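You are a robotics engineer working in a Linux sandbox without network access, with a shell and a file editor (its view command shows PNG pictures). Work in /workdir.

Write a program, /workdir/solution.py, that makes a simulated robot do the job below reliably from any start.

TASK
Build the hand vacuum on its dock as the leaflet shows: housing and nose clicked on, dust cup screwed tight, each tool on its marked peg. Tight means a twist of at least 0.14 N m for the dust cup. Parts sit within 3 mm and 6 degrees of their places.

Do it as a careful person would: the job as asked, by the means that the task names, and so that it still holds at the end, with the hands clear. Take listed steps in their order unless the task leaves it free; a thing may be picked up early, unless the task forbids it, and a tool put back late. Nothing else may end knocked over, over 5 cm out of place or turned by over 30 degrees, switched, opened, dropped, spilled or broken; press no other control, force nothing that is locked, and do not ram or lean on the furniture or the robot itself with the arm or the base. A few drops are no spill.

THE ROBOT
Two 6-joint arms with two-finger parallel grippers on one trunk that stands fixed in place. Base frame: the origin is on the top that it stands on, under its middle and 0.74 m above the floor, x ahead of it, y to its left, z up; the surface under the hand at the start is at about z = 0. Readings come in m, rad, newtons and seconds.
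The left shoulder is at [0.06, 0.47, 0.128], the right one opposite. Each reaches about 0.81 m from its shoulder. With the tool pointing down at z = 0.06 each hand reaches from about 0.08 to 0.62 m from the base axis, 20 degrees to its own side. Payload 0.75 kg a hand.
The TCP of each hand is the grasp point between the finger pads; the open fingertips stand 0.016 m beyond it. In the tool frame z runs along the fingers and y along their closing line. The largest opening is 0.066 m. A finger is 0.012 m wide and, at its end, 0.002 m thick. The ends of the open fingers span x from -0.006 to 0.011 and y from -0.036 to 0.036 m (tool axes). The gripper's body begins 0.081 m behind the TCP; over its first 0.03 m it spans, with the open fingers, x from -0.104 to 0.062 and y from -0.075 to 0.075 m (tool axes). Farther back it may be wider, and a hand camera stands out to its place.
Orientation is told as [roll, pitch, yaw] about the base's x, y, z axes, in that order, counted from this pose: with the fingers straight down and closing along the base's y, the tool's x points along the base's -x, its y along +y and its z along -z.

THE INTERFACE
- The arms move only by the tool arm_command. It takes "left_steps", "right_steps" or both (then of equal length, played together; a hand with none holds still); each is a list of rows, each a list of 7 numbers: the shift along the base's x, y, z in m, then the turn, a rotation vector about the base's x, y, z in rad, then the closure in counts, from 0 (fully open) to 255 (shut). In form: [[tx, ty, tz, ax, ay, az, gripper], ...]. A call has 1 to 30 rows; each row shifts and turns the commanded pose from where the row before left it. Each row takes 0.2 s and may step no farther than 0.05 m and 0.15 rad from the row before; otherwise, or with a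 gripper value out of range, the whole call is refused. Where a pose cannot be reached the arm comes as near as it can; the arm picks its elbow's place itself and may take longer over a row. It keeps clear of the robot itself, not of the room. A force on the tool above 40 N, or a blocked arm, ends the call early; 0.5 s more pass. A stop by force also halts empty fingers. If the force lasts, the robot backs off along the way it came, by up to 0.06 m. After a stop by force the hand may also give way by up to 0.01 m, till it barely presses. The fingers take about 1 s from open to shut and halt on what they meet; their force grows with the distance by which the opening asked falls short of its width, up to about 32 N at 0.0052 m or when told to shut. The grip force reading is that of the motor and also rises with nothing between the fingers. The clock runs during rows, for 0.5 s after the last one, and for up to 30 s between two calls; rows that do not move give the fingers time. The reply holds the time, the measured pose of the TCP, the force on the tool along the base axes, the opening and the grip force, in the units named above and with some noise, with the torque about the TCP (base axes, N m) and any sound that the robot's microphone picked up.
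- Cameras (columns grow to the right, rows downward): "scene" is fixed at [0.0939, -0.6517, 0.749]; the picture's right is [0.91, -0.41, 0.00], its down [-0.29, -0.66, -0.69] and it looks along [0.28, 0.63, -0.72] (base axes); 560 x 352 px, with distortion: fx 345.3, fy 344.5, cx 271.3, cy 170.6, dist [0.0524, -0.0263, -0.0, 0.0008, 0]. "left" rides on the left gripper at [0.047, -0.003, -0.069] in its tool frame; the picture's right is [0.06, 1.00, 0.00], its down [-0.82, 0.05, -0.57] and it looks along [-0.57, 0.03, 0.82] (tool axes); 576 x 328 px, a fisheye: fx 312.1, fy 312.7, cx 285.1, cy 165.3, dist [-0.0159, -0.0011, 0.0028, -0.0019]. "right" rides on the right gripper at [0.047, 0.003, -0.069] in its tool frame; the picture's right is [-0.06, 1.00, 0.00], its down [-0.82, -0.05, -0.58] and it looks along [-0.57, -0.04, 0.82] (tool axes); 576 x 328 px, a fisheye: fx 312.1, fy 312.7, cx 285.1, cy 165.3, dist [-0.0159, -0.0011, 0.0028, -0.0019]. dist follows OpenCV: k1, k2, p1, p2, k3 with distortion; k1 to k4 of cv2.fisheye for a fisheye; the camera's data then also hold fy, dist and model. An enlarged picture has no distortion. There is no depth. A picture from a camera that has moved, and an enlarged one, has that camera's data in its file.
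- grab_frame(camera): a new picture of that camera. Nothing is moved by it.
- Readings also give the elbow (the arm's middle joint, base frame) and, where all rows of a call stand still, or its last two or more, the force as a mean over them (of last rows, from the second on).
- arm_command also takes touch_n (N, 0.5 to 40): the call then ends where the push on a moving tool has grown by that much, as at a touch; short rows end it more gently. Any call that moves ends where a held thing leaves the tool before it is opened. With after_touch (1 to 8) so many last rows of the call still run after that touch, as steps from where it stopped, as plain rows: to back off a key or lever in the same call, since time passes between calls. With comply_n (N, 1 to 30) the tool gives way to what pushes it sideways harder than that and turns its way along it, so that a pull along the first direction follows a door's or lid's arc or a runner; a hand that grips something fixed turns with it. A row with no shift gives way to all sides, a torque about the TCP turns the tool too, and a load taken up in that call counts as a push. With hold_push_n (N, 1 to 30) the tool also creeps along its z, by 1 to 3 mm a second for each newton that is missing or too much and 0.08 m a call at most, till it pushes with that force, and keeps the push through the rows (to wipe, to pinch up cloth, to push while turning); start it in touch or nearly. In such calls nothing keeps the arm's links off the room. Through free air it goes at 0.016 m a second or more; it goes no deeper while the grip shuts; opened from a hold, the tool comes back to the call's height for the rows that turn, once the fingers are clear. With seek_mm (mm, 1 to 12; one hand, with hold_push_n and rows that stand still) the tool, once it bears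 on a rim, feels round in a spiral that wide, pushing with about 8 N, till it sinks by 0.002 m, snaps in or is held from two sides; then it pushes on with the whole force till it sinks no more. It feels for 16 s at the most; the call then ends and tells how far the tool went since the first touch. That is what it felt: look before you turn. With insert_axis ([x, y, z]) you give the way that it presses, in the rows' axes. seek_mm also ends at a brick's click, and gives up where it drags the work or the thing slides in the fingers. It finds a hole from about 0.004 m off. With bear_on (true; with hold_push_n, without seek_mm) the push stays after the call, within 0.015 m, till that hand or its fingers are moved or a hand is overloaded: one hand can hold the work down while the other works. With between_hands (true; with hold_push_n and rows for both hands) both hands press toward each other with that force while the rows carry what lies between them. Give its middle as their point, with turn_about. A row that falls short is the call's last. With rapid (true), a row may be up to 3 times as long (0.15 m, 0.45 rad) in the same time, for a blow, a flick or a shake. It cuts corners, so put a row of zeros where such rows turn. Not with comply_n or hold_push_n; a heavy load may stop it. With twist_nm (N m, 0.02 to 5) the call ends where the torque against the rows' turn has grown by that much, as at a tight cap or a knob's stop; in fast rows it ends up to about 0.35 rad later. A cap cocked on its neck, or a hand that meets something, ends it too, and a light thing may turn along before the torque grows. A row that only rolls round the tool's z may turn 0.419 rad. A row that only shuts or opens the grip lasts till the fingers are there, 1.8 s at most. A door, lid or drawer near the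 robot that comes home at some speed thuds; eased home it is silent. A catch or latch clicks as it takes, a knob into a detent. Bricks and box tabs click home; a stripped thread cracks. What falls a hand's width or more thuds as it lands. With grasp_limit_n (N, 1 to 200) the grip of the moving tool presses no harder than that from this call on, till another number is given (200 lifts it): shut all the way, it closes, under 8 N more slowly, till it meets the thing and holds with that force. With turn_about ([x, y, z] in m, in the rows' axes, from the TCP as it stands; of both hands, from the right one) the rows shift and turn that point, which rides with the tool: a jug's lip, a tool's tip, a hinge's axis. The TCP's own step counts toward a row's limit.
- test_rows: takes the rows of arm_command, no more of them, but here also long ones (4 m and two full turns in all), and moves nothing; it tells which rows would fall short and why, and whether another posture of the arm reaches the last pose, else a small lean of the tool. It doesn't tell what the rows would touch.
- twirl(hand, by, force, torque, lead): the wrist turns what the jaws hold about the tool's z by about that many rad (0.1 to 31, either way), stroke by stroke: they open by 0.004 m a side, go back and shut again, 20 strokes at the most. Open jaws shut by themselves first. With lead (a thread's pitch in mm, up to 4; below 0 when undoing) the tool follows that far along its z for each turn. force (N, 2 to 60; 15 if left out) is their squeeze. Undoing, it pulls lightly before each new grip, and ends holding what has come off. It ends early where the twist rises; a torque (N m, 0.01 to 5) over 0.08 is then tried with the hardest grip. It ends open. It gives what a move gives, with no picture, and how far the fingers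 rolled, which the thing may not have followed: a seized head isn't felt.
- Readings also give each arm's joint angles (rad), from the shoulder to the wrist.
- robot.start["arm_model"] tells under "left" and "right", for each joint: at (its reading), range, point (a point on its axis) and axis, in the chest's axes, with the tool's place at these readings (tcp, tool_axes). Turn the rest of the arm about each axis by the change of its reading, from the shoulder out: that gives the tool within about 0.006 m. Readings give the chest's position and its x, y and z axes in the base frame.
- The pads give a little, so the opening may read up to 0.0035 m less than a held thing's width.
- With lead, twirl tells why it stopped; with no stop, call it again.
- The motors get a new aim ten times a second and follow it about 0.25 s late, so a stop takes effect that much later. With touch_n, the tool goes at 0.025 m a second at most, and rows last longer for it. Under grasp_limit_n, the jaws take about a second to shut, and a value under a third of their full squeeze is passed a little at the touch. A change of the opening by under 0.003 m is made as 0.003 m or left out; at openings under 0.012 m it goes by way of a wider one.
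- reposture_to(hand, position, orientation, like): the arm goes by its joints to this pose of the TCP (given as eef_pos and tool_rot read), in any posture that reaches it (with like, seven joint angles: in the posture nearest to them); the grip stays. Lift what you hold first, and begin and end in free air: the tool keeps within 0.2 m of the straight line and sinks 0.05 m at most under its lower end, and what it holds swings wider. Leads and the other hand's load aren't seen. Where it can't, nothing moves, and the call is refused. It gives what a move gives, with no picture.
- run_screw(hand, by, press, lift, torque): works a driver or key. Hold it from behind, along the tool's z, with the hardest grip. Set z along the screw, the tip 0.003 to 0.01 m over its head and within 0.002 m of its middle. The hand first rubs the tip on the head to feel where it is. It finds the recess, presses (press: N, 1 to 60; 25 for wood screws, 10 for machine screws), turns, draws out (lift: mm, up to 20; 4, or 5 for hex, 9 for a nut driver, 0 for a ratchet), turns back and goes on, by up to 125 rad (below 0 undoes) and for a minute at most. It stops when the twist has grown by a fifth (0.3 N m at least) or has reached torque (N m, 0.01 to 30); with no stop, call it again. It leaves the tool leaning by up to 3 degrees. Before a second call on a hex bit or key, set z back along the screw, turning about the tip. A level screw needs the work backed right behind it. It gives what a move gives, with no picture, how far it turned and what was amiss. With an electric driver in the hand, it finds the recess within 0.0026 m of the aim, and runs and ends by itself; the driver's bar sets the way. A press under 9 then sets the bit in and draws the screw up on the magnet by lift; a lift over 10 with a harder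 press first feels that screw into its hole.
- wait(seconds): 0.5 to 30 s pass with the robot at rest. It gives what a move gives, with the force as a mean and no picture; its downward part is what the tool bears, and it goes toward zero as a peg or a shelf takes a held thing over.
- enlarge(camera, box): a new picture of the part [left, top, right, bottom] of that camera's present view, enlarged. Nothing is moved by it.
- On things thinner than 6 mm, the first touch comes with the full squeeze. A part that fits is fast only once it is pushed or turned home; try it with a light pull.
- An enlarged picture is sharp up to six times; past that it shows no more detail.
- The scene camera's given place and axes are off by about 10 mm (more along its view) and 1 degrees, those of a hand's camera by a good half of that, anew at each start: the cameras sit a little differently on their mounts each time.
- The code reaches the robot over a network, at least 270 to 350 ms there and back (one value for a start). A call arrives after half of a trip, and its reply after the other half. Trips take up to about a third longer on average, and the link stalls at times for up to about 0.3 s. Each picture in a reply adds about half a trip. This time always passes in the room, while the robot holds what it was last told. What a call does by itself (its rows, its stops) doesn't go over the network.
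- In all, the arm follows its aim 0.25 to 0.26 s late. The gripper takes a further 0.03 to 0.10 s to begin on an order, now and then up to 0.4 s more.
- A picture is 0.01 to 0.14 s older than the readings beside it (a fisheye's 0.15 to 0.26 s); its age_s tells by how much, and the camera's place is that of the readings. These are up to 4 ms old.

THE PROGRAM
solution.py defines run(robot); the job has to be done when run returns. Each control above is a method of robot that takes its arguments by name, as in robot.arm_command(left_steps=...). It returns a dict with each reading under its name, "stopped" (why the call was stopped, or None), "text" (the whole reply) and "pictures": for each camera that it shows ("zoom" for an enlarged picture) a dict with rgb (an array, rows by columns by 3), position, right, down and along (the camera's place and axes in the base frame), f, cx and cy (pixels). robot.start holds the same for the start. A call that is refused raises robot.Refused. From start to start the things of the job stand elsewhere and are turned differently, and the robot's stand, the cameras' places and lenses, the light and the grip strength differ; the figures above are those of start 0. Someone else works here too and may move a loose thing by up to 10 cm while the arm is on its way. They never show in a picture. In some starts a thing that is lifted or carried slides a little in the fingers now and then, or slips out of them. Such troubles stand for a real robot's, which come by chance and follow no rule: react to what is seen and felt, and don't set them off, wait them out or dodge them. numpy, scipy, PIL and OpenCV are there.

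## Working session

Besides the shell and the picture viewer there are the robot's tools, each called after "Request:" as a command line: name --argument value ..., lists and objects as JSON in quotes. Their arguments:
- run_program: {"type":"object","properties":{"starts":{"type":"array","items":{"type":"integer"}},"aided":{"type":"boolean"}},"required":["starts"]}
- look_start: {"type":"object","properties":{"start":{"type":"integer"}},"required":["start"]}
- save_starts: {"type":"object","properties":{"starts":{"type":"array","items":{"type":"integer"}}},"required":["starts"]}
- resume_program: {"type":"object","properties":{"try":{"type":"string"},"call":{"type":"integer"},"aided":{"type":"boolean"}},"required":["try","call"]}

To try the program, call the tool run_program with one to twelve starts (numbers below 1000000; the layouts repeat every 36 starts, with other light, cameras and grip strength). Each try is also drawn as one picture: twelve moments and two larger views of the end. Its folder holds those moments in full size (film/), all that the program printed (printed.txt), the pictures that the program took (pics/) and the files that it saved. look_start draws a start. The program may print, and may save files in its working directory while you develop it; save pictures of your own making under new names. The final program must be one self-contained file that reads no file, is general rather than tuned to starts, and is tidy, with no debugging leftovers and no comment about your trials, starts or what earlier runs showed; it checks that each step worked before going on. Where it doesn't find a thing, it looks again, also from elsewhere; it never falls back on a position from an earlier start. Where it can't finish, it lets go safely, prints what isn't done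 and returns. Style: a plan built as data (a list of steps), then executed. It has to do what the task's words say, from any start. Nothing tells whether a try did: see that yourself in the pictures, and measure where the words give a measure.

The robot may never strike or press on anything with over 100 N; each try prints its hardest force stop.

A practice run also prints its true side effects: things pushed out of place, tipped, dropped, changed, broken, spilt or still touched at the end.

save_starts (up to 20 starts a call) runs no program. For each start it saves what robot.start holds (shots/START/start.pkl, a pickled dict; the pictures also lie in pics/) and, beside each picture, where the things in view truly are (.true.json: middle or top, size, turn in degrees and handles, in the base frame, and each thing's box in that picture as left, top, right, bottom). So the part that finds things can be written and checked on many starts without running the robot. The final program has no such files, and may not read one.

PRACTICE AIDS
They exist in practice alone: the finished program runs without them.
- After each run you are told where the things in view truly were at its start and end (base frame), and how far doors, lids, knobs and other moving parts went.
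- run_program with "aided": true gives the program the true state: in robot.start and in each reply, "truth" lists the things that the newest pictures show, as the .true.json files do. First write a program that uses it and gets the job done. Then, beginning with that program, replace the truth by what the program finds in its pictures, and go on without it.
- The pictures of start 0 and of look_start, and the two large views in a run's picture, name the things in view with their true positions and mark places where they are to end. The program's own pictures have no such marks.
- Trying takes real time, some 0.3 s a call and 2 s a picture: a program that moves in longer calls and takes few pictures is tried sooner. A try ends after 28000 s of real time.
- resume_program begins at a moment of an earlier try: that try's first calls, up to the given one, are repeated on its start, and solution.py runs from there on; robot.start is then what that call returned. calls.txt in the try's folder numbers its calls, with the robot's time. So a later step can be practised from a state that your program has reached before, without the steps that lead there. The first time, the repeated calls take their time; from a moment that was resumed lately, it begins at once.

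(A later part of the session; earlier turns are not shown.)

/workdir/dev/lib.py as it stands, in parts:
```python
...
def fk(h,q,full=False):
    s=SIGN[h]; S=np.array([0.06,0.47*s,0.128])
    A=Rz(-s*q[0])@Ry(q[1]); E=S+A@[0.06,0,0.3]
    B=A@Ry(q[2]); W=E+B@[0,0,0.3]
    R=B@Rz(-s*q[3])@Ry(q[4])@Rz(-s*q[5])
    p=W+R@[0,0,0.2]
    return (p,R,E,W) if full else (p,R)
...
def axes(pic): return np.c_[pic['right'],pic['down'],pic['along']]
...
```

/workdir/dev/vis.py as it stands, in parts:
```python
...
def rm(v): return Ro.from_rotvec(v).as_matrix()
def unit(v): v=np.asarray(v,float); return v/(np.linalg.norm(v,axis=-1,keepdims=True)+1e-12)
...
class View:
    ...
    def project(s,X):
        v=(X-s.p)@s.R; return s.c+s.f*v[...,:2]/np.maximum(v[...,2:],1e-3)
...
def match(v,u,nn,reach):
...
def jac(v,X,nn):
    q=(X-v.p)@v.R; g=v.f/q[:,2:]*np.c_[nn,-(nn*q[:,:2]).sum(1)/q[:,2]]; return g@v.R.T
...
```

```bash
cd /workdir
cd runs/007_start37; python3 - <<'E'
import cv2,numpy as np
o=[]
for f in('fingleft0','fingleft120','tipsleft0'):
    im=cv2.imread(f'v_{f}.png').astype(float); im=(255*np.clip(im/150,0,1)**0.6).astype(np.uint8)
    for x in range(0,576,50):
        cv2.putText(im,str(x),(x,10),0,0.35,(0,0,255)); cv2.putText(im,str(x),(0,x+4),0,0.35,(0,0,255))
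        for y in range(0,576,50): cv2.circle(im,(x,y),1,(0,255,255),-1)
    o.append(im)
cv2.imwrite('/workdir/tmp/a.png',np.hstack(o))
E
```

```text
(no output)
```

View /workdir/tmp/a.png

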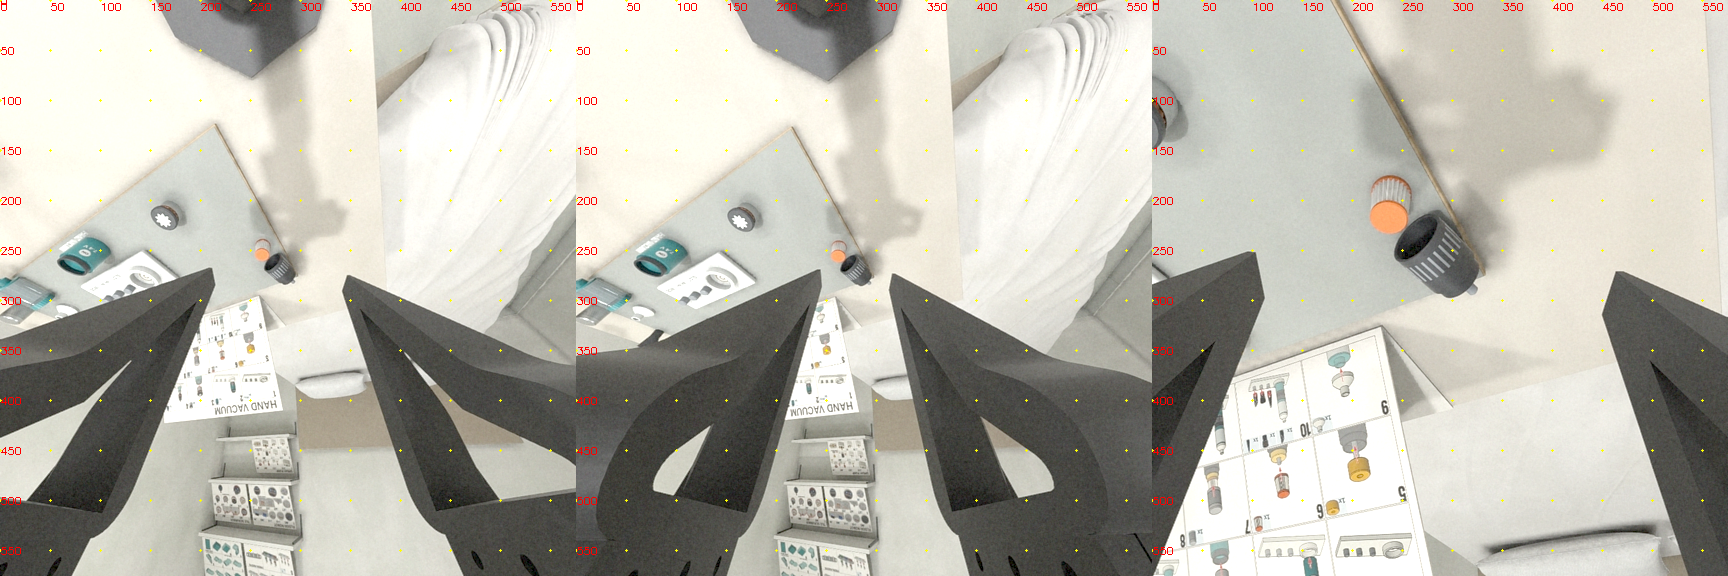

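```bash
cd /workdir; cat > dev/fingfit.py <<'E'
import sys,glob,pickle; sys.path.insert(0,'/workdir/dev')
from vis import *; import lib; from mont import mont
from scipy.optimize import least_squares
MNT={(37,'left'):[3.9,-.5,7.8,-.4,-.3,-.3],(37,'right'):[-5.5,10.6,2.8,.1,.6,.5],(48,'left'):[4.3,.7,-11,.1,.1,-.4],(48,'right'):[3.7,2.5,2.6,-.1,-.4,-.8],
(55,'left'):[.6,-2.2,5.6,-.1,-.2,-.2],(55,'right'):[-5.2,1.1,8.7,-.2,.1,0],(56,'left'):[8,-2.8,-5,-.5,-.1,-1.6],(56,'right'):[1.4,-3.8,7,-1,-.5,-2.5]}
def camtool(pic,h):
    p,R=lib.fk(h,lib.q6(pic['read'],h)); return R.T@(pic['position']-p),R.T@Ro.from_matrix(lib.axes(pic)).as_matrix()
S={}
for (st,h),m in MNT.items():
    vs=[]
    for f in sorted(glob.glob(f'/workdir/runs/007_start{st}/v_[ft]i*{h}*.pkl')):
        pic=pickle.load(open(f,'rb')); w=pic['read'][h+'_grip_width']
        if w<0.005: continue
        v=View(pic); v.wd=w; v.name=f; vs.append(v)
    c,C=camtool(vs[0].pic,h); S[st,h]=dict(V=vs,c0=c+np.array(m[:3])*1e-3,C0=rm(np.radians(m[3:]))@C,x=np.zeros(6))
def setcam(s):
    for v in s['V']: v.p=s['c0']+s['x'][:3]; v.R=rm(s['x'][3:])@s['C0']
for s in S.values(): setcam(s)
V=S[37,'left']['V']; print([(v.name[-14:],v.wd) for v in V])
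v0=[v for v in V if 'fingleft0' in v.name][0]; v1=[v for v in V if 'fingleft120' in v.name][0]
pk={'A':[(211,268),(347,276),(244,270),(316,274)],'B':[(214,284),(343,290),(245,286),(314,289)],'B2':[(112,520),(420,512),(181,522),(358,517)],'A2':[(75,343),(483,356),(100,343),(465,355)]}
def place(P,sg,w): return P*[1,sg,1]+[0,sg*w/2,0]
G={}
for k,u in pk.items():
    r=least_squares(lambda P:np.concatenate([v.project(place(P,sg,v.wd))-q for (v,sg),q in zip([(v0,-1),(v0,1),(v1,-1),(v1,1)],u)]),np.zeros(3)); G[k]=r.x; print(k,(r.x*1e3).round(1),r.fun.round(0))
# lines: tip (A->B, inner face), far inner edge, near outer edge
L0=np.array([[G['A']*[1,0,1],G['B']*[1,0,1]],[G['B']*[1,0,1],G['B2']*[1,0,1]],[G['A'],G['A2']]]); L=L0.copy(); keys=list(S)
for reach in(14,10,7,5,4,3,2,2,2):
    N=18+6*len(S); A=np.zeros((N,N)); b=np.zeros(N); E=[]
    for j,k in enumerate(keys):
        s=S[k]; setcam(s)
        for v in s['V']:
            for sg in(1,-1):
                for i in range(3):
                    f=np.linspace(.15,.85,8) if i==0 else np.linspace(.04,.9,40); X=place(L[i,0]+f[:,None]*(L[i,1]-L[i,0]),sg,v.wd); u=v.project(X); t=unit(u[-1]-u[0]); ok=(u>4).all(1)&(u<571).all(1)
                    if not ok.any(): continue
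                    X,u,f=X[ok],u[ok],f[ok]; nn=np.tile([-t[1],t[0]],(len(u),1)); r,e=match(v,u,nn,reach); g=jac(v,X,nn); J=np.zeros((len(u),N))
                    J[:,6*i:6*i+3]=g*[1,sg,1]*(1-f[:,None]); J[:,6*i+3:6*i+6]=g*[1,sg,1]*f[:,None]; J[:,18+6*j:24+6*j]=-np.c_[g,np.cross(X-v.p,g)]
                    W=e**2/(1+(r/(0.4*reach))**2); A+=J.T@(W[:,None]*J); b+=J.T@(W*r); E.append(np.c_[r,e])
        w=np.array([1/.0007**2]*3+[1/.003**2]*2+[1/.02**2]); sl=slice(18+6*j,24+6*j); A[sl,sl]+=np.diag(w); b[sl]-=w*s['x']
    A[:18,:18]+=np.eye(18)/.002**2; b[:18]+=(L0-L).ravel()/.002**2; x=np.linalg.solve(A,b); L+=x[:18].reshape(3,2,3)
    for j,k in enumerate(keys): S[k]['x']+=x[18+6*j:24+6*j]
E=np.vstack(E); print('rms',np.sqrt((E[:,0]**2*E[:,1]).sum()/E[:,1].sum()),E[:,1].mean()); print((L*1e3).round(1).reshape(3,6))
for k,s in S.items(): print(k,(s['x'][:3]*1e3).round(1),np.degrees(s['x'][3:]).round(2))
pickle.dump({k:(s['c0']+s['x'][:3],rm(s['x'][3:])@s['C0']) for k,s in S.items()},open('/workdir/tmp/mounts.pkl','wb'))
E
python3 dev/fingfit.py
```

```text
[('_fingleft0.pkl', 0.066), ('ingleft120.pkl', 0.0351), ('ingleft180.pkl', 0.019), ('fingleft60.pkl', 0.0499), ('_tipsleft0.pkl', 0.066), ('ipsleft120.pkl', 0.0351), ('ipsleft180.pkl', 0.019), ('tipsleft60.pkl', 0.0499)]
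A [ 5.6  2.  19.8] [ 4.  1.  1. -0.  1.  0.  4.  0.]
B [-3.5  2.  19. ] [ 3.  0.  1.  1.  1. -0.  3.  0.]
B2 [-24.8   6.9 -57.5] [10. -1.  4.  5.  3. -3. 11.  1.]
A2 [-21.3  67.7  -7.8] [-14.  -2.  -5.   0.  -4.  -0. -17.   0.]
rms 0.9130193256548977 0.3947141379021537
[[  5.7  -0.   15.8  -3.4  -0.   15.7]
 [ -1.   -0.2  18.1 -28.7   6.1 -55.6]
 [  7.1   2.4  19.2 -19.8  68.5  -7.3]]
(37, 'left') [0.2 2.2 0.9] [-0.5   0.13  1.89]
(37, 'right') [ 0.2  0.1 -1. ] [-0.47  0.02  0.01]
(48, 'left') [ 0.4 -2.6 -0.7] [ 0.1  -0.09 -1.24]
(48, 'right') [ 1.3 -4.1 -1. ] [-0.1  -0.36 -1.81]
(55, 'left') [-0.5  4.1  0.2] [-0.18 -0.22  2.31]
(55, 'right') [ 0.1 -1.8 -0.6] [ 0.32  0.06 -2.02]
(56, 'left') [-1.4  1.9  1.4] [-0.77  0.33  1.73]
(56, 'right') [-0.6  0.7  1.7] [ 0.36  0.13 -0.11]
```

```bash
cd /workdir; ls; ls dev runs; cat dev/lib.py
```

```text
dev
pics
runs
shots
solution.py
start0
tmp
dev:
__pycache__
calib_fit.py
calib_model.py
dockfit.py
fingfit.py
fit_prof.py
init_poses.py
lib.py
mont.py
prof0.py
prof1.py
vis.py

runs:
003_start4
004_start1
005_start1
005_start5
005_start7
006_start1
006_start12
006_start13
006_start18
006_start19
006_start23
006_start30
007_start37
007_start48
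007_start55
007_start56
"""development helpers (not part of the final program)"""
import numpy as np, pickle, time, cv2
from scipy.spatial.transform import Rotation as Ro
np.set_printoptions(precision=4,suppress=True,linewidth=200)
R0=np.diag([-1.,1,-1])
SIGN={'left':1,'right':-1}
LO=np.array([-3.054,-1.815,0.035,-3.054,-1.832,-3.054]); HI=np.array([3.054,1.2217,3.106,3.054,2.199,3.054])
def Rz(a): c,s=np.cos(a),np.sin(a); return np.array([[c,-s,0],[s,c,0],[0,0,1.]])
def Ry(a): c,s=np.cos(a),np.sin(a); return np.array([[c,0,s],[0,1.,0],[-s,0,c]])
def Rx(a): c,s=np.cos(a),np.sin(a); return np.array([[1.,0,0],[0,c,-s],[0,s,c]])
def unit(v): v=np.asarray(v,float); return v/np.linalg.norm(v)
def rv(R): return Ro.from_matrix(R).as_rotvec()
def rm(v): return Ro.from_rotvec(v).as_matrix()
def fk(h,q,full=False):
    s=SIGN[h]; S=np.array([0.06,0.47*s,0.128])
    A=Rz(-s*q[0])@Ry(q[1]); E=S+A@[0.06,0,0.3]
    B=A@Ry(q[2]); W=E+B@[0,0,0.3]
    R=B@Rz(-s*q[3])@Ry(q[4])@Rz(-s*q[5])
    p=W+R@[0,0,0.2]
    return (p,R,E,W) if full else (p,R)
def ik(h,p,R,flip=False):
    s=SIGN[h]; S=np.array([0.06,0.47*s,0.128])
    d=p-0.2*R[:,2]-S; psi=np.arctan2(d[1],d[0]); r=np.hypot(d[0],d[1]); D=np.linalg.norm(d)
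    a=np.hypot(0.06,0.3); b=0.3; off=np.arctan2(0.06,0.3)
    c=(D*D-a*a-b*b)/(2*a*b)
    if abs(c)>1: return None
    g=np.arccos(c); q3=g+off
    q2=np.arctan2(r,d[2])-np.arctan2(b*np.sin(g),a+b*np.cos(g))-off
    M=(Rz(psi)@Ry(q2+q3)).T@R
    q5=np.arccos(np.clip(M[2,2],-1,1)); al=np.arctan2(M[1,2],M[0,2]); ga=np.arctan2(M[2,1],-M[2,0])
    if flip: q5=-q5; al=al-np.pi*np.sign(al); ga=ga-np.pi*np.sign(ga)
    return np.array([-s*psi,q2,q3,-s*al,q5,-s*ga])
def ok(q,m=0.03): return q is not None and np.all(q>LO+m) and np.all(q<HI-m)
def q6(r,h): return np.delete(np.array(r[h+'_joint angles']),2)
def q7(q): return [float(x) for x in np.insert(q,2,0.)]
def rot(r,h): return Ro.from_euler('xyz',r[h+'_tool_rot']).as_matrix()@R0
def rpy(R): return [float(x) for x in Ro.from_matrix(R@R0).as_euler('xyz')]
def tool(head,tilt,roll=0.):
    "tool pointing along heading `head`, `tilt` up from straight down; camera below/behind"
    return Rz(head)@Ry(np.pi-tilt)@Rz(roll)
CAMP={'left':np.array([0.047,-0.003,-0.068]),'right':np.array([0.047,0.003,-0.068])}
def camR(h):
    s=SIGN[h]; a=unit([-0.574,0.0345*s,0.818]); r=np.array([0.06*s,1,0]); r=unit(r-a*(r@a)); return np.c_[r,np.cross(a,r),a]
def fish(pic,v):
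    v=np.atleast_2d(v); r=np.hypot(v[:,0],v[:,1])+1e-12; t=np.arctan2(r,v[:,2]); k=pic['dist']
    td=t*(1+k[0]*t**2+k[1]*t**4+k[2]*t**6+k[3]*t**8)
    return np.c_[pic['cx']+pic['f']*td*v[:,0]/r, pic['cy']+pic['fy']*td*v[:,1]/r]
def axes(pic): return np.c_[pic['right'],pic['down'],pic['along']]
class Bot:
    def __init__(s,robot):
        s.r=robot; s.last=robot.start; s.log=[]; s.grip={'left':0,'right':0}; s.n=0
        s.cmd={h:s.pose(h) for h in SIGN}
        s.cams=robot.start.get('pictures',{})
    def call(s,name,**k):
        r=getattr(s.r,name)(**k); s.n+=1
        if 't' in r: s.last=r
        s.log.append((name,k,{a:b for a,b in r.items() if a not in('pictures',)}))
        if r.get('stopped'): print('   stopped',s.n,name,r['stopped'])
        return r
    def pose(s,h): return np.array(s.last[h+'_eef_pos']),rot(s.last,h)
    def q(s,h): return q6(s.last,h)
    def rows(s,h,dp,dr,step=0.03,astep=0.1,hold=1,**k):
        n=int(max(1,np.ceil(np.linalg.norm(dp)/step),np.ceil(np.linalg.norm(dr)/astep)))
        rows=[[*map(float,np.array(dp)/n),*map(float,np.array(dr)/n),s.grip[h]]]*n+[[0,0,0,0,0,0,s.grip[h]]]*hold
        while rows:
            r=s.call('arm_command',**{h+'_steps':rows[:30]},**k); rows=rows[30:]
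            if r['stopped']: break
        return r
    def line(s,h,p,R,**k):
        p0,Ra=s.pose(h); return s.rows(h,p-p0,rv(R@Ra.T),**k)
    def jump(s,h,p,R,like=None):
        if like is None:
            like=ik(h,np.array(p),R)
            if not ok(like): like=ik(h,np.array(p),R,True)
            if not ok(like): print('no ik',h,p,like); return None
        try: return s.call('reposture_to',hand=h,position=[float(x) for x in p],orientation=rpy(R),like=q7(like))
        except s.r.Refused as e: print('refused',e); return None
    def setgrip(s,h,g,**k):
        s.grip[h]=g; return s.call('arm_command',**{h+'_steps':[[0,0,0,0,0,0,g]]},**k)
    def snap(s,tag,cam,box=None):
        r=s.call('grab_frame',camera=cam) if box is None else s.call('enlarge',camera=cam,box=[float(b) for b in box])
        pic=list(r['pictures'].values())[0]; pic['cam']=cam; pic['box']=box; pic['read']={a:b for a,b in s.last.items() if a not in('pictures','text')}; pic['truth']=r.get('truth')
        pickle.dump(pic,open(f'v_{tag}.pkl','wb')); cv2.imwrite(f'v_{tag}.png',pic['rgb'][...,::-1]); return pic
    def campose(s,h):
        p,R=s.pose(h); return p+R@CAMP[h],R@camR(h)
    def zoomat(s,tag,h,P,half):
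        "enlarge around world point P, half-size `half` metres"
        c,C=s.campose(h); v=C.T@(np.array(P)-c); u=fish(FISH,v)[0]; w=312*half/np.linalg.norm(v)
        b=[max(0,u[0]-w),max(0,u[1]-w),min(576,u[0]+w),min(328,u[1]+w)]
        return s.snap(tag,h,b)
    def save(s): pickle.dump(s.log,open('log.pkl','wb'))
FISH=dict(f=312.1,fy=312.7,cx=285.1,cy=165.3,dist=[-0.0159,-0.0011,0.0028,-0.0019])
def view(h,P,head,elev,dist,up=0.0):
    "tool pose whose camera looks at P from `dist`, `elev` above the horizon; P appears `up` rad above the picture centre"
    tilt=np.pi/2-(elev-up)-np.radians(35)
    R=tool(head,tilt); d=Rz(head)@[np.cos(elev),0,-np.sin(elev)]
    return np.array(P)-dist*d-R@CAMP[h],R
def truth(r): return {t['name']:t for t in r['truth']}
```

```bash
cd /workdir; cat dev/vis.py; cat dev/prof1.py; cat dev/mont.py
```

```text
import os; os.environ['OPENBLAS_NUM_THREADS']='1'
import numpy as np, cv2; cv2.setNumThreads(1)
from scipy.spatial.transform import Rotation as Ro
def rm(v): return Ro.from_rotvec(v).as_matrix()
def unit(v): v=np.asarray(v,float); return v/(np.linalg.norm(v,axis=-1,keepdims=True)+1e-12)
RNG=np.random.default_rng(0)
class Shape:
    """rings: (r,z[,L]) mm, closed, counter-clockwise in (r,z)"""
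    def __init__(s,rings):
        s.rings=np.array([list(r)+[0]*(3-len(r)) for r in rings],float)*1e-3
        r,z,L=s.rings.T; s.H=z.max(); s.Rmax=(r+L).max(); s.round=not L.any()
        m=np.zeros((int(s.H*1e4)+22,int(r.max()*1e4)+12),np.uint8)
        cv2.fillPoly(m,[np.round(np.c_[np.where(r>0,r,-1e-3)*1e4,z*1e4+10]).astype(np.int32)],1)
        s.lut=cv2.erode(m,np.ones((4,4),np.uint8))>0
        o=np.argsort(z); s.zl=(z[o],np.maximum.accumulate(L[o]))
    def blocks(s,X,C):
        d=C-X; n=np.linalg.norm(d,axis=1); d=d/n[:,None]
        c=np.array([0,0,s.H/2])-X; b=(c*d).sum(1); h=b*b-(c*c).sum(1)+s.Rmax**2+s.H**2/4
        out=np.zeros(len(X),bool); i=np.where((h>0)&(b+np.sqrt(abs(h))>0))[0]
        if not len(i): return out
        t0=np.maximum(b[i]-np.sqrt(h[i]),3e-4); t1=b[i]+np.sqrt(h[i])
        t=(t0[:,None]+(t1-t0)[:,None]*np.linspace(0,1,130)**1.3).astype(np.float32)
        X=X[i].astype(np.float32); d=d[i].astype(np.float32)
        x,y,z=(X[:,k,None]+t*d[:,k,None] for k in range(3))
        if not s.round: y=np.maximum(abs(y)-np.interp(z,*s.zl),0)
        out[i]=s.lut[np.clip(z*1e4+10.5,0,s.lut.shape[0]-1).astype(int),np.minimum(np.hypot(x,y)*1e4+.5,s.lut.shape[1]-1).astype(int)].any(1)
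        return out
    def contour(s,C,step):
        P=[];T=[];K=[];n=len(s.rings); th=np.linspace(0,2*np.pi,181)
        for k in range(n):
            r,z,L=s.rings[k]; r2,z2,L2=s.rings[(k+1)%n]
            if r>0:
                m=2*max(4,int(np.pi*r/step)); a=(np.arange(m)+.5)*2*np.pi/m
                P.append(np.c_[r*np.cos(a),r*np.sin(a)+L*np.sign(np.sin(a)),np.full(m,z)]); T.append(np.c_[-np.sin(a),np.cos(a),0*a]); K.append(np.c_[np.full(m,k),np.zeros(m),a])
                if L>step:
                    y=np.arange(-L+step/2,L,step)
                    for g in(1,-1): P.append(np.c_[0*y+g*r,y,0*y+z]); T.append(np.tile([0,1.,0],(len(y),1))); K.append(np.c_[0*y+k,0*y,0*y+(g<0)*np.pi])
            if z2-z>5e-4 and min(r,r2)>0:
                u=(C[2]-z)/(z2-z); g=C[0]*np.cos(th)+C[1]*np.sin(th)-(r+u*(r2-r))-(L+u*(L2-L))*abs(np.sin(th))
                for j in np.where(g[:-1]*g[1:]<0)[0]:
                    a=th[j]+(th[1]-th[0])*g[j]/(g[j]-g[j+1]); sg=np.sign(np.sin(a))
                    A=np.array([r*np.cos(a),r*np.sin(a)+L*sg,z]); B=np.array([r2*np.cos(a),r2*np.sin(a)+L2*sg,z2])
                    m=max(1,int(np.linalg.norm(B-A)/step+.5)); f=(np.arange(m)+.5)/m
                    P.append(A+f[:,None]*(B-A)); T.append(np.tile(unit(B-A),(m,1))); K.append(np.c_[np.full(m,k),f,np.full(m,a)])
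        P,T,K=map(np.vstack,(P,T,K)); v=~s.blocks(P,C)
        return P[v],T[v],K[v]
class Slab:
    def __init__(s,size,rho): s.half=np.array(size)/2e3-rho*1e-3; s.rho=rho*1e-3; s.H=size[2]*1e-3
    def blocks(s,X,C): return np.zeros(len(X),bool)
    def contour(s,C,step):
        c=np.array([0,0,s.H/2]); C=C-c; P=[];T=[]
        for ax in range(3):
            i,j=(ax+1)%3,(ax+2)%3; t=np.eye(3)[ax]; f=np.arange(-s.half[ax]+step/2,s.half[ax],step)
            for a in(1,-1):
                for b in(1,-1):
                    e=np.zeros(3); e[i]=a*s.half[i]; e[j]=b*s.half[j]; d=C-e; d[ax]=0; k=s.rho/np.linalg.norm(d); d=unit(d)
                    for g in(1,-1):
                        n=k*d+g*np.sqrt(1-k*k)*np.cross(t,d)
                        if n[i]*a>=0 and n[j]*b>=0 and n[2]>-0.5: P.append(c+e+s.rho*n+f[:,None]*t); T.append(np.tile(t,(len(f),1)))
        P=np.vstack(P); return P,np.vstack(T),np.zeros((len(P),3))
class Body:
    def __init__(s,items,H): s.items=[(a,np.array(o)*1e-3) for a,o in items]; s.H=H
    def contour(s,C,step):
        out=[]
        for a,o in s.items:
            P,T,K=a.contour(C-o,step); P=P+o; k=np.ones(len(P),bool)
            for b,o2 in s.items:
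                if b is not a or o2 is not o: k&=~b.blocks(P-o2,C-o2)
            out.append((P[k],T[k],K[k]))
        return [np.vstack(x) for x in zip(*out)]
class View:
    def __init__(s,pic):
        s.pic=pic; s.rgb=pic['rgb']; s.f=pic['f']; s.c=np.array([pic['cx'],pic['cy']]); s.h,s.w=s.rgb.shape[:2]
        s.p=np.array(pic['position'],float); s.R=Ro.from_matrix(np.c_[pic['right'],pic['down'],pic['along']]).as_matrix()
        s.img=np.log(s.rgb.astype(np.float32)+25); s.fields={}; s.mask=None
    def project(s,X):
        v=(X-s.p)@s.R; return s.c+s.f*v[...,:2]/np.maximum(v[...,2:],1e-3)
    def field(s,blur):
        if blur not in s.fields:
            if blur==0:
                g=cv2.GaussianBlur(s.img,(0,0),1.0); gx=cv2.Sobel(g,-1,1,0,scale=1/8); gy=cv2.Sobel(g,-1,0,1,scale=1/8)
                U=cv2.GaussianBlur(np.dstack([(gx*gx-gy*gy).sum(2),2*(gx*gy).sum(2)]),(0,0),0.7)
                m=np.sqrt(np.hypot(U[...,0],U[...,1]))+1e-9; m0=2.5*np.median(m)+0.004
                s.raw=U; s.m0=m0
                s.fields[0]=U*(1/(m*m+m0*m0))[...,None]
            else: s.fields[blur]=cv2.GaussianBlur(s.field(0),(0,0),blur)*(1+blur/3)
        return s.fields[blur]
def sample(img,u):
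    sh=u.shape[:-1]; u=u.reshape(-1,u.shape[-2],2).astype(np.float32)
    return cv2.remap(img,u,None,cv2.INTER_LINEAR).reshape(*sh,-1)
def outline(v,shape,p,R,px=5):
    C=R.T@(v.p-p); P,T,K=shape.contour(C,px*np.linalg.norm(C-[0,0,shape.H/2])/v.f)
    X=P@R.T+p; u=v.project(X); t=v.project(X+1e-4*T@R.T)-u; ln=np.linalg.norm(t,axis=1)
    w=np.minimum(ln/(1e-4*v.f/np.linalg.norm(X-v.p,axis=1)),1.0)
    k=(u>3).all(1)&(u<[v.w-4,v.h-4]).all(1)
    if v.mask is not None: k[k]=v.mask[u[k,1].astype(int),u[k,0].astype(int)]==0
    t=t/ln[:,None]
    return X[k],u[k],np.c_[-t[:,1],t[:,0]][k],w[k],K[k]
def search(v,shape,p,R,sig,n=1500,rounds=4):
    """sig: (lateral, depth, tilt)"""
    c=p+R[:,2]*shape.H/2; d=unit(c-v.p); e1=unit(np.cross(d,v.R[:,1])); B=np.c_[e1,np.cross(d,e1),d]
    S=np.diag([sig[0],sig[0],sig[1],sig[2],sig[2],sig[2]])
    for it in range(rounds):
        spread=v.f/np.linalg.norm(c-v.p)*np.linalg.norm(S[0]); blur=next(b for b in(8,4,2,1,0) if b<=spread/3 or b==0)
        X,u,nn,w,K=outline(v,shape,p,R,px=10); c=p+R[:,2]*shape.H/2
        if len(X)<10: break
        D=RNG.standard_normal((n,6))@S.T; D[0]=0
        KR=np.array([[v.f,0,v.c[0]],[0,v.f,v.c[1]],[0,0,1]])@v.R.T
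        M=np.concatenate([KR@rm(D[:,3:]),((c-v.p+D[:,:3]@B.T)@KR.T)[...,None]],2).astype(np.float32)
        Xh=np.c_[X-c,np.ones(len(X))].T.astype(np.float32); iz=1/(M[:,2]@Xh)
        U=cv2.remap(v.field(blur),M[:,0]@Xh*iz,M[:,1]@Xh*iz,cv2.INTER_LINEAR)
        e=U[...,0]*(nn[:,0]**2-nn[:,1]**2).astype(np.float32)+U[...,1]*(2*nn[:,0]*nn[:,1]).astype(np.float32)
        e=np.maximum(e,0); sc=(e*np.sqrt(e))@w.astype(np.float32); o=np.argsort(-sc)[:25]; m=D[o[:3]].mean(0) if blur<4 else D[o[0]]
        Q=rm(m[3:]); R=Q@R; p=c+B@m[:3]-R[:,2]*shape.H/2
        S=np.linalg.cholesky(0.5*np.cov(D[o].T)+0.12*S@S.T)
    return p,R
def match(v,u,nn,reach):
    d=np.arange(-reach-1,reach+1.01,0.5); v.field(0)
    U=sample(v.raw,u[:,None]+d[None,:,None]*nn[:,None]); m=np.sqrt(np.maximum((U*np.c_[nn[:,0]**2-nn[:,1]**2,2*nn[:,0]*nn[:,1]][:,None]).sum(2),0))
    m=cv2.GaussianBlur(m,(5,1),1.0); mag=np.sqrt(np.hypot(U[...,0],U[...,1]))+1e-9
    e=m*m/(m*m+v.m0**2)*np.minimum(m/mag,1)**6
    pk=(m[:,1:-1]>m[:,:-2])&(m[:,1:-1]>=m[:,2:])
    j=np.argmax(pk*e[:,1:-1]*np.exp(-0.5*(d[1:-1]/(0.6*reach))**2),1)+1; i=np.arange(len(u))
    a,b,c=m[i,j-1],m[i,j],m[i,j+1]
    return d[j]+0.25*(a-c)/np.minimum(a-2*b+c,-1e-9)*pk[i,j-1],e[i,j]*pk[i,j-1]
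def jac(v,X,nn):
    q=(X-v.p)@v.R; g=v.f/q[:,2:]*np.c_[nn,-(nn*q[:,:2]).sum(1)/q[:,2]]; return g@v.R.T
def refine(v,shape,p,R,reaches=(6,4,3,2,1.5,1.5)):
    for reach in reaches:
        X,u,nn,w,K=outline(v,shape,p,R); 
        if len(X)<10: return p,R,0
        r,e=match(v,u,nn,reach); g=jac(v,X,nn); c=p+R[:,2]*shape.H/2; J=np.c_[g,np.cross(X-c,g)]; x=np.zeros(6)
        for _ in range(3):
            W=w*e/(1+((r-J@x)/(0.4*reach))**2)
            x=np.linalg.solve(J.T@(W[:,None]*J)+np.diag([1e4]*3+[30]*3),J.T@(W*r))
        R=rm(x[3:])@R; p=c+x[:3]-R[:,2]*shape.H/2
    return p,R,(w*e*np.exp(-0.5*((r-J@x)/0.8)**2)).sum()/w.sum()
def frame(a,y=None):
    a=unit(a); y=np.eye(3)[np.argmin(abs(a))] if y is None else y; x=unit(np.cross(y,a)); return np.c_[x,np.cross(a,x),a]
def draw(v,items,scale=1,gamma=0.6):
    im=cv2.resize((255*(v.rgb[...,::-1]/255.)**gamma).astype(np.uint8),None,fx=scale,fy=scale,interpolation=cv2.INTER_CUBIC)
    for shape,p,R in items:
        for q in outline(v,shape,p,R,px=7/scale)[1]: cv2.circle(im,tuple(np.round(((q+.5)*scale-.5)*8).astype(int)),5,(0,0,255),-1,cv2.LINE_AA,3)
    return im
from vis import *
P=dict(
battery=[(0,0),(23,0),(25,2),(25,58),(21.5,58),(21.5,68.8),(20.5,70),(19.7,70),(18.5,68.8),(18.5,58),(18.5,45.5),(0,45.5)],
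fan=[(0,0),(16.5,0),(18,1.5),(18,22),(18,30.2),(20.5,30.2),(20.5,36),(18.5,38),(0,38)],
motor=[(23.2,0),(25,0),(25,48),(22,48),(22,59),(19.3,59),(19.3,48),(5,48),(5,80),(3.3,82),(0,82),(0,44),(22,44),(22,1.2)],
foam=[(6.5,0),(17.4,0),(18.6,1.1),(18.6,20.9),(17.4,22),(5.5,22),(5.5,1.1)],
pleated=[(7,0),(16.5,0),(16.5,4),(15.9,4),(13.9,32),(14.5,32),(14.5,35),(13.5,36),(0,36),(0,20),(5.5,20),(5.5,1.5)],
mesh=[(20.6,0),(21.4,0),(21.4,50),(19.4,52),(0,52),(0,50),(19.4,50),(19.4,1.2)],
dust=[(22.4,0),(25,0),(25,11.8),(25,72),(25,75),(12,75),(12,85.8),(10.8,87),(9,87),(9,72),(22.4,72)],
nose=[(12.8,0),(24,0),(24,8),(20,12.5),(9.5,22),(9.5,35.2),(8.7,36),(7,36),(7,12.5),(12.1,12.5),(12.1,0.9)],
slot=[(11,0),(13,0),(13,24),(4.1,85,7.1),(2.4,85,7.1),(10,24),(10,1)],
dusting=[(11,0),(13,0),(13,24),(17,30),(17,34),(16.2,34),(17,52),(10,52),(10,24),(10,1)],
wide=[(11,0),(13,0),(13,24),(6.2,58,22),(4.6,58,22),(10,24),(10,1)],
)
so=Shape([(0,14),(33,15.9),(33,32),(31,34),(27.6,34),(25.6,32),(25.6,16),(14,16),(12,16),(6,16),(4,16),(0,16)])
pg=Shape([(0,15.9),(9.5,15.9),(9.5,32),(7.5,34),(0,34)])
DOCK=Body([(Slab((240,100,14.4),4.85),(0,0,1.5)),(so,(-65,0,0))]+[(pg,(x,8,0)) for x in(2.15,47.15,92.15)],0.034)
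import sys,cv2,numpy as np,glob,os
def mont(files,out,cols=4,size=440,gamma=0.7,label=True):
    ims=[]
    for f in files:
        im=cv2.imread(f) if isinstance(f,str) else f
        s=size/max(im.shape[:2]); im=cv2.resize(im,None,fx=s,fy=s,interpolation=cv2.INTER_AREA if s<1 else cv2.INTER_CUBIC)
        im=(255*(im/255.)**gamma).astype(np.uint8)
        if label and isinstance(f,str): cv2.putText(im,'/'.join(f.split('/')[-2:])[-34:-4],(3,14),0,0.42,(0,255,255),1)
        ims.append(im)
    H=max(i.shape[0] for i in ims); W=max(i.shape[1] for i in ims)
    ims=[cv2.copyMakeBorder(i,0,H-i.shape[0],0,W-i.shape[1],0) for i in ims]
    while len(ims)%cols: ims.append(np.zeros_like(ims[0]))
    cv2.imwrite(out,np.vstack([np.hstack(ims[i:i+cols]) for i in range(0,len(ims),cols)]))
if __name__=='__main__':
    a=sys.argv; mont(a[3:],'/workdir/tmp/a.png',int(a[1]),int(a[2]))
```

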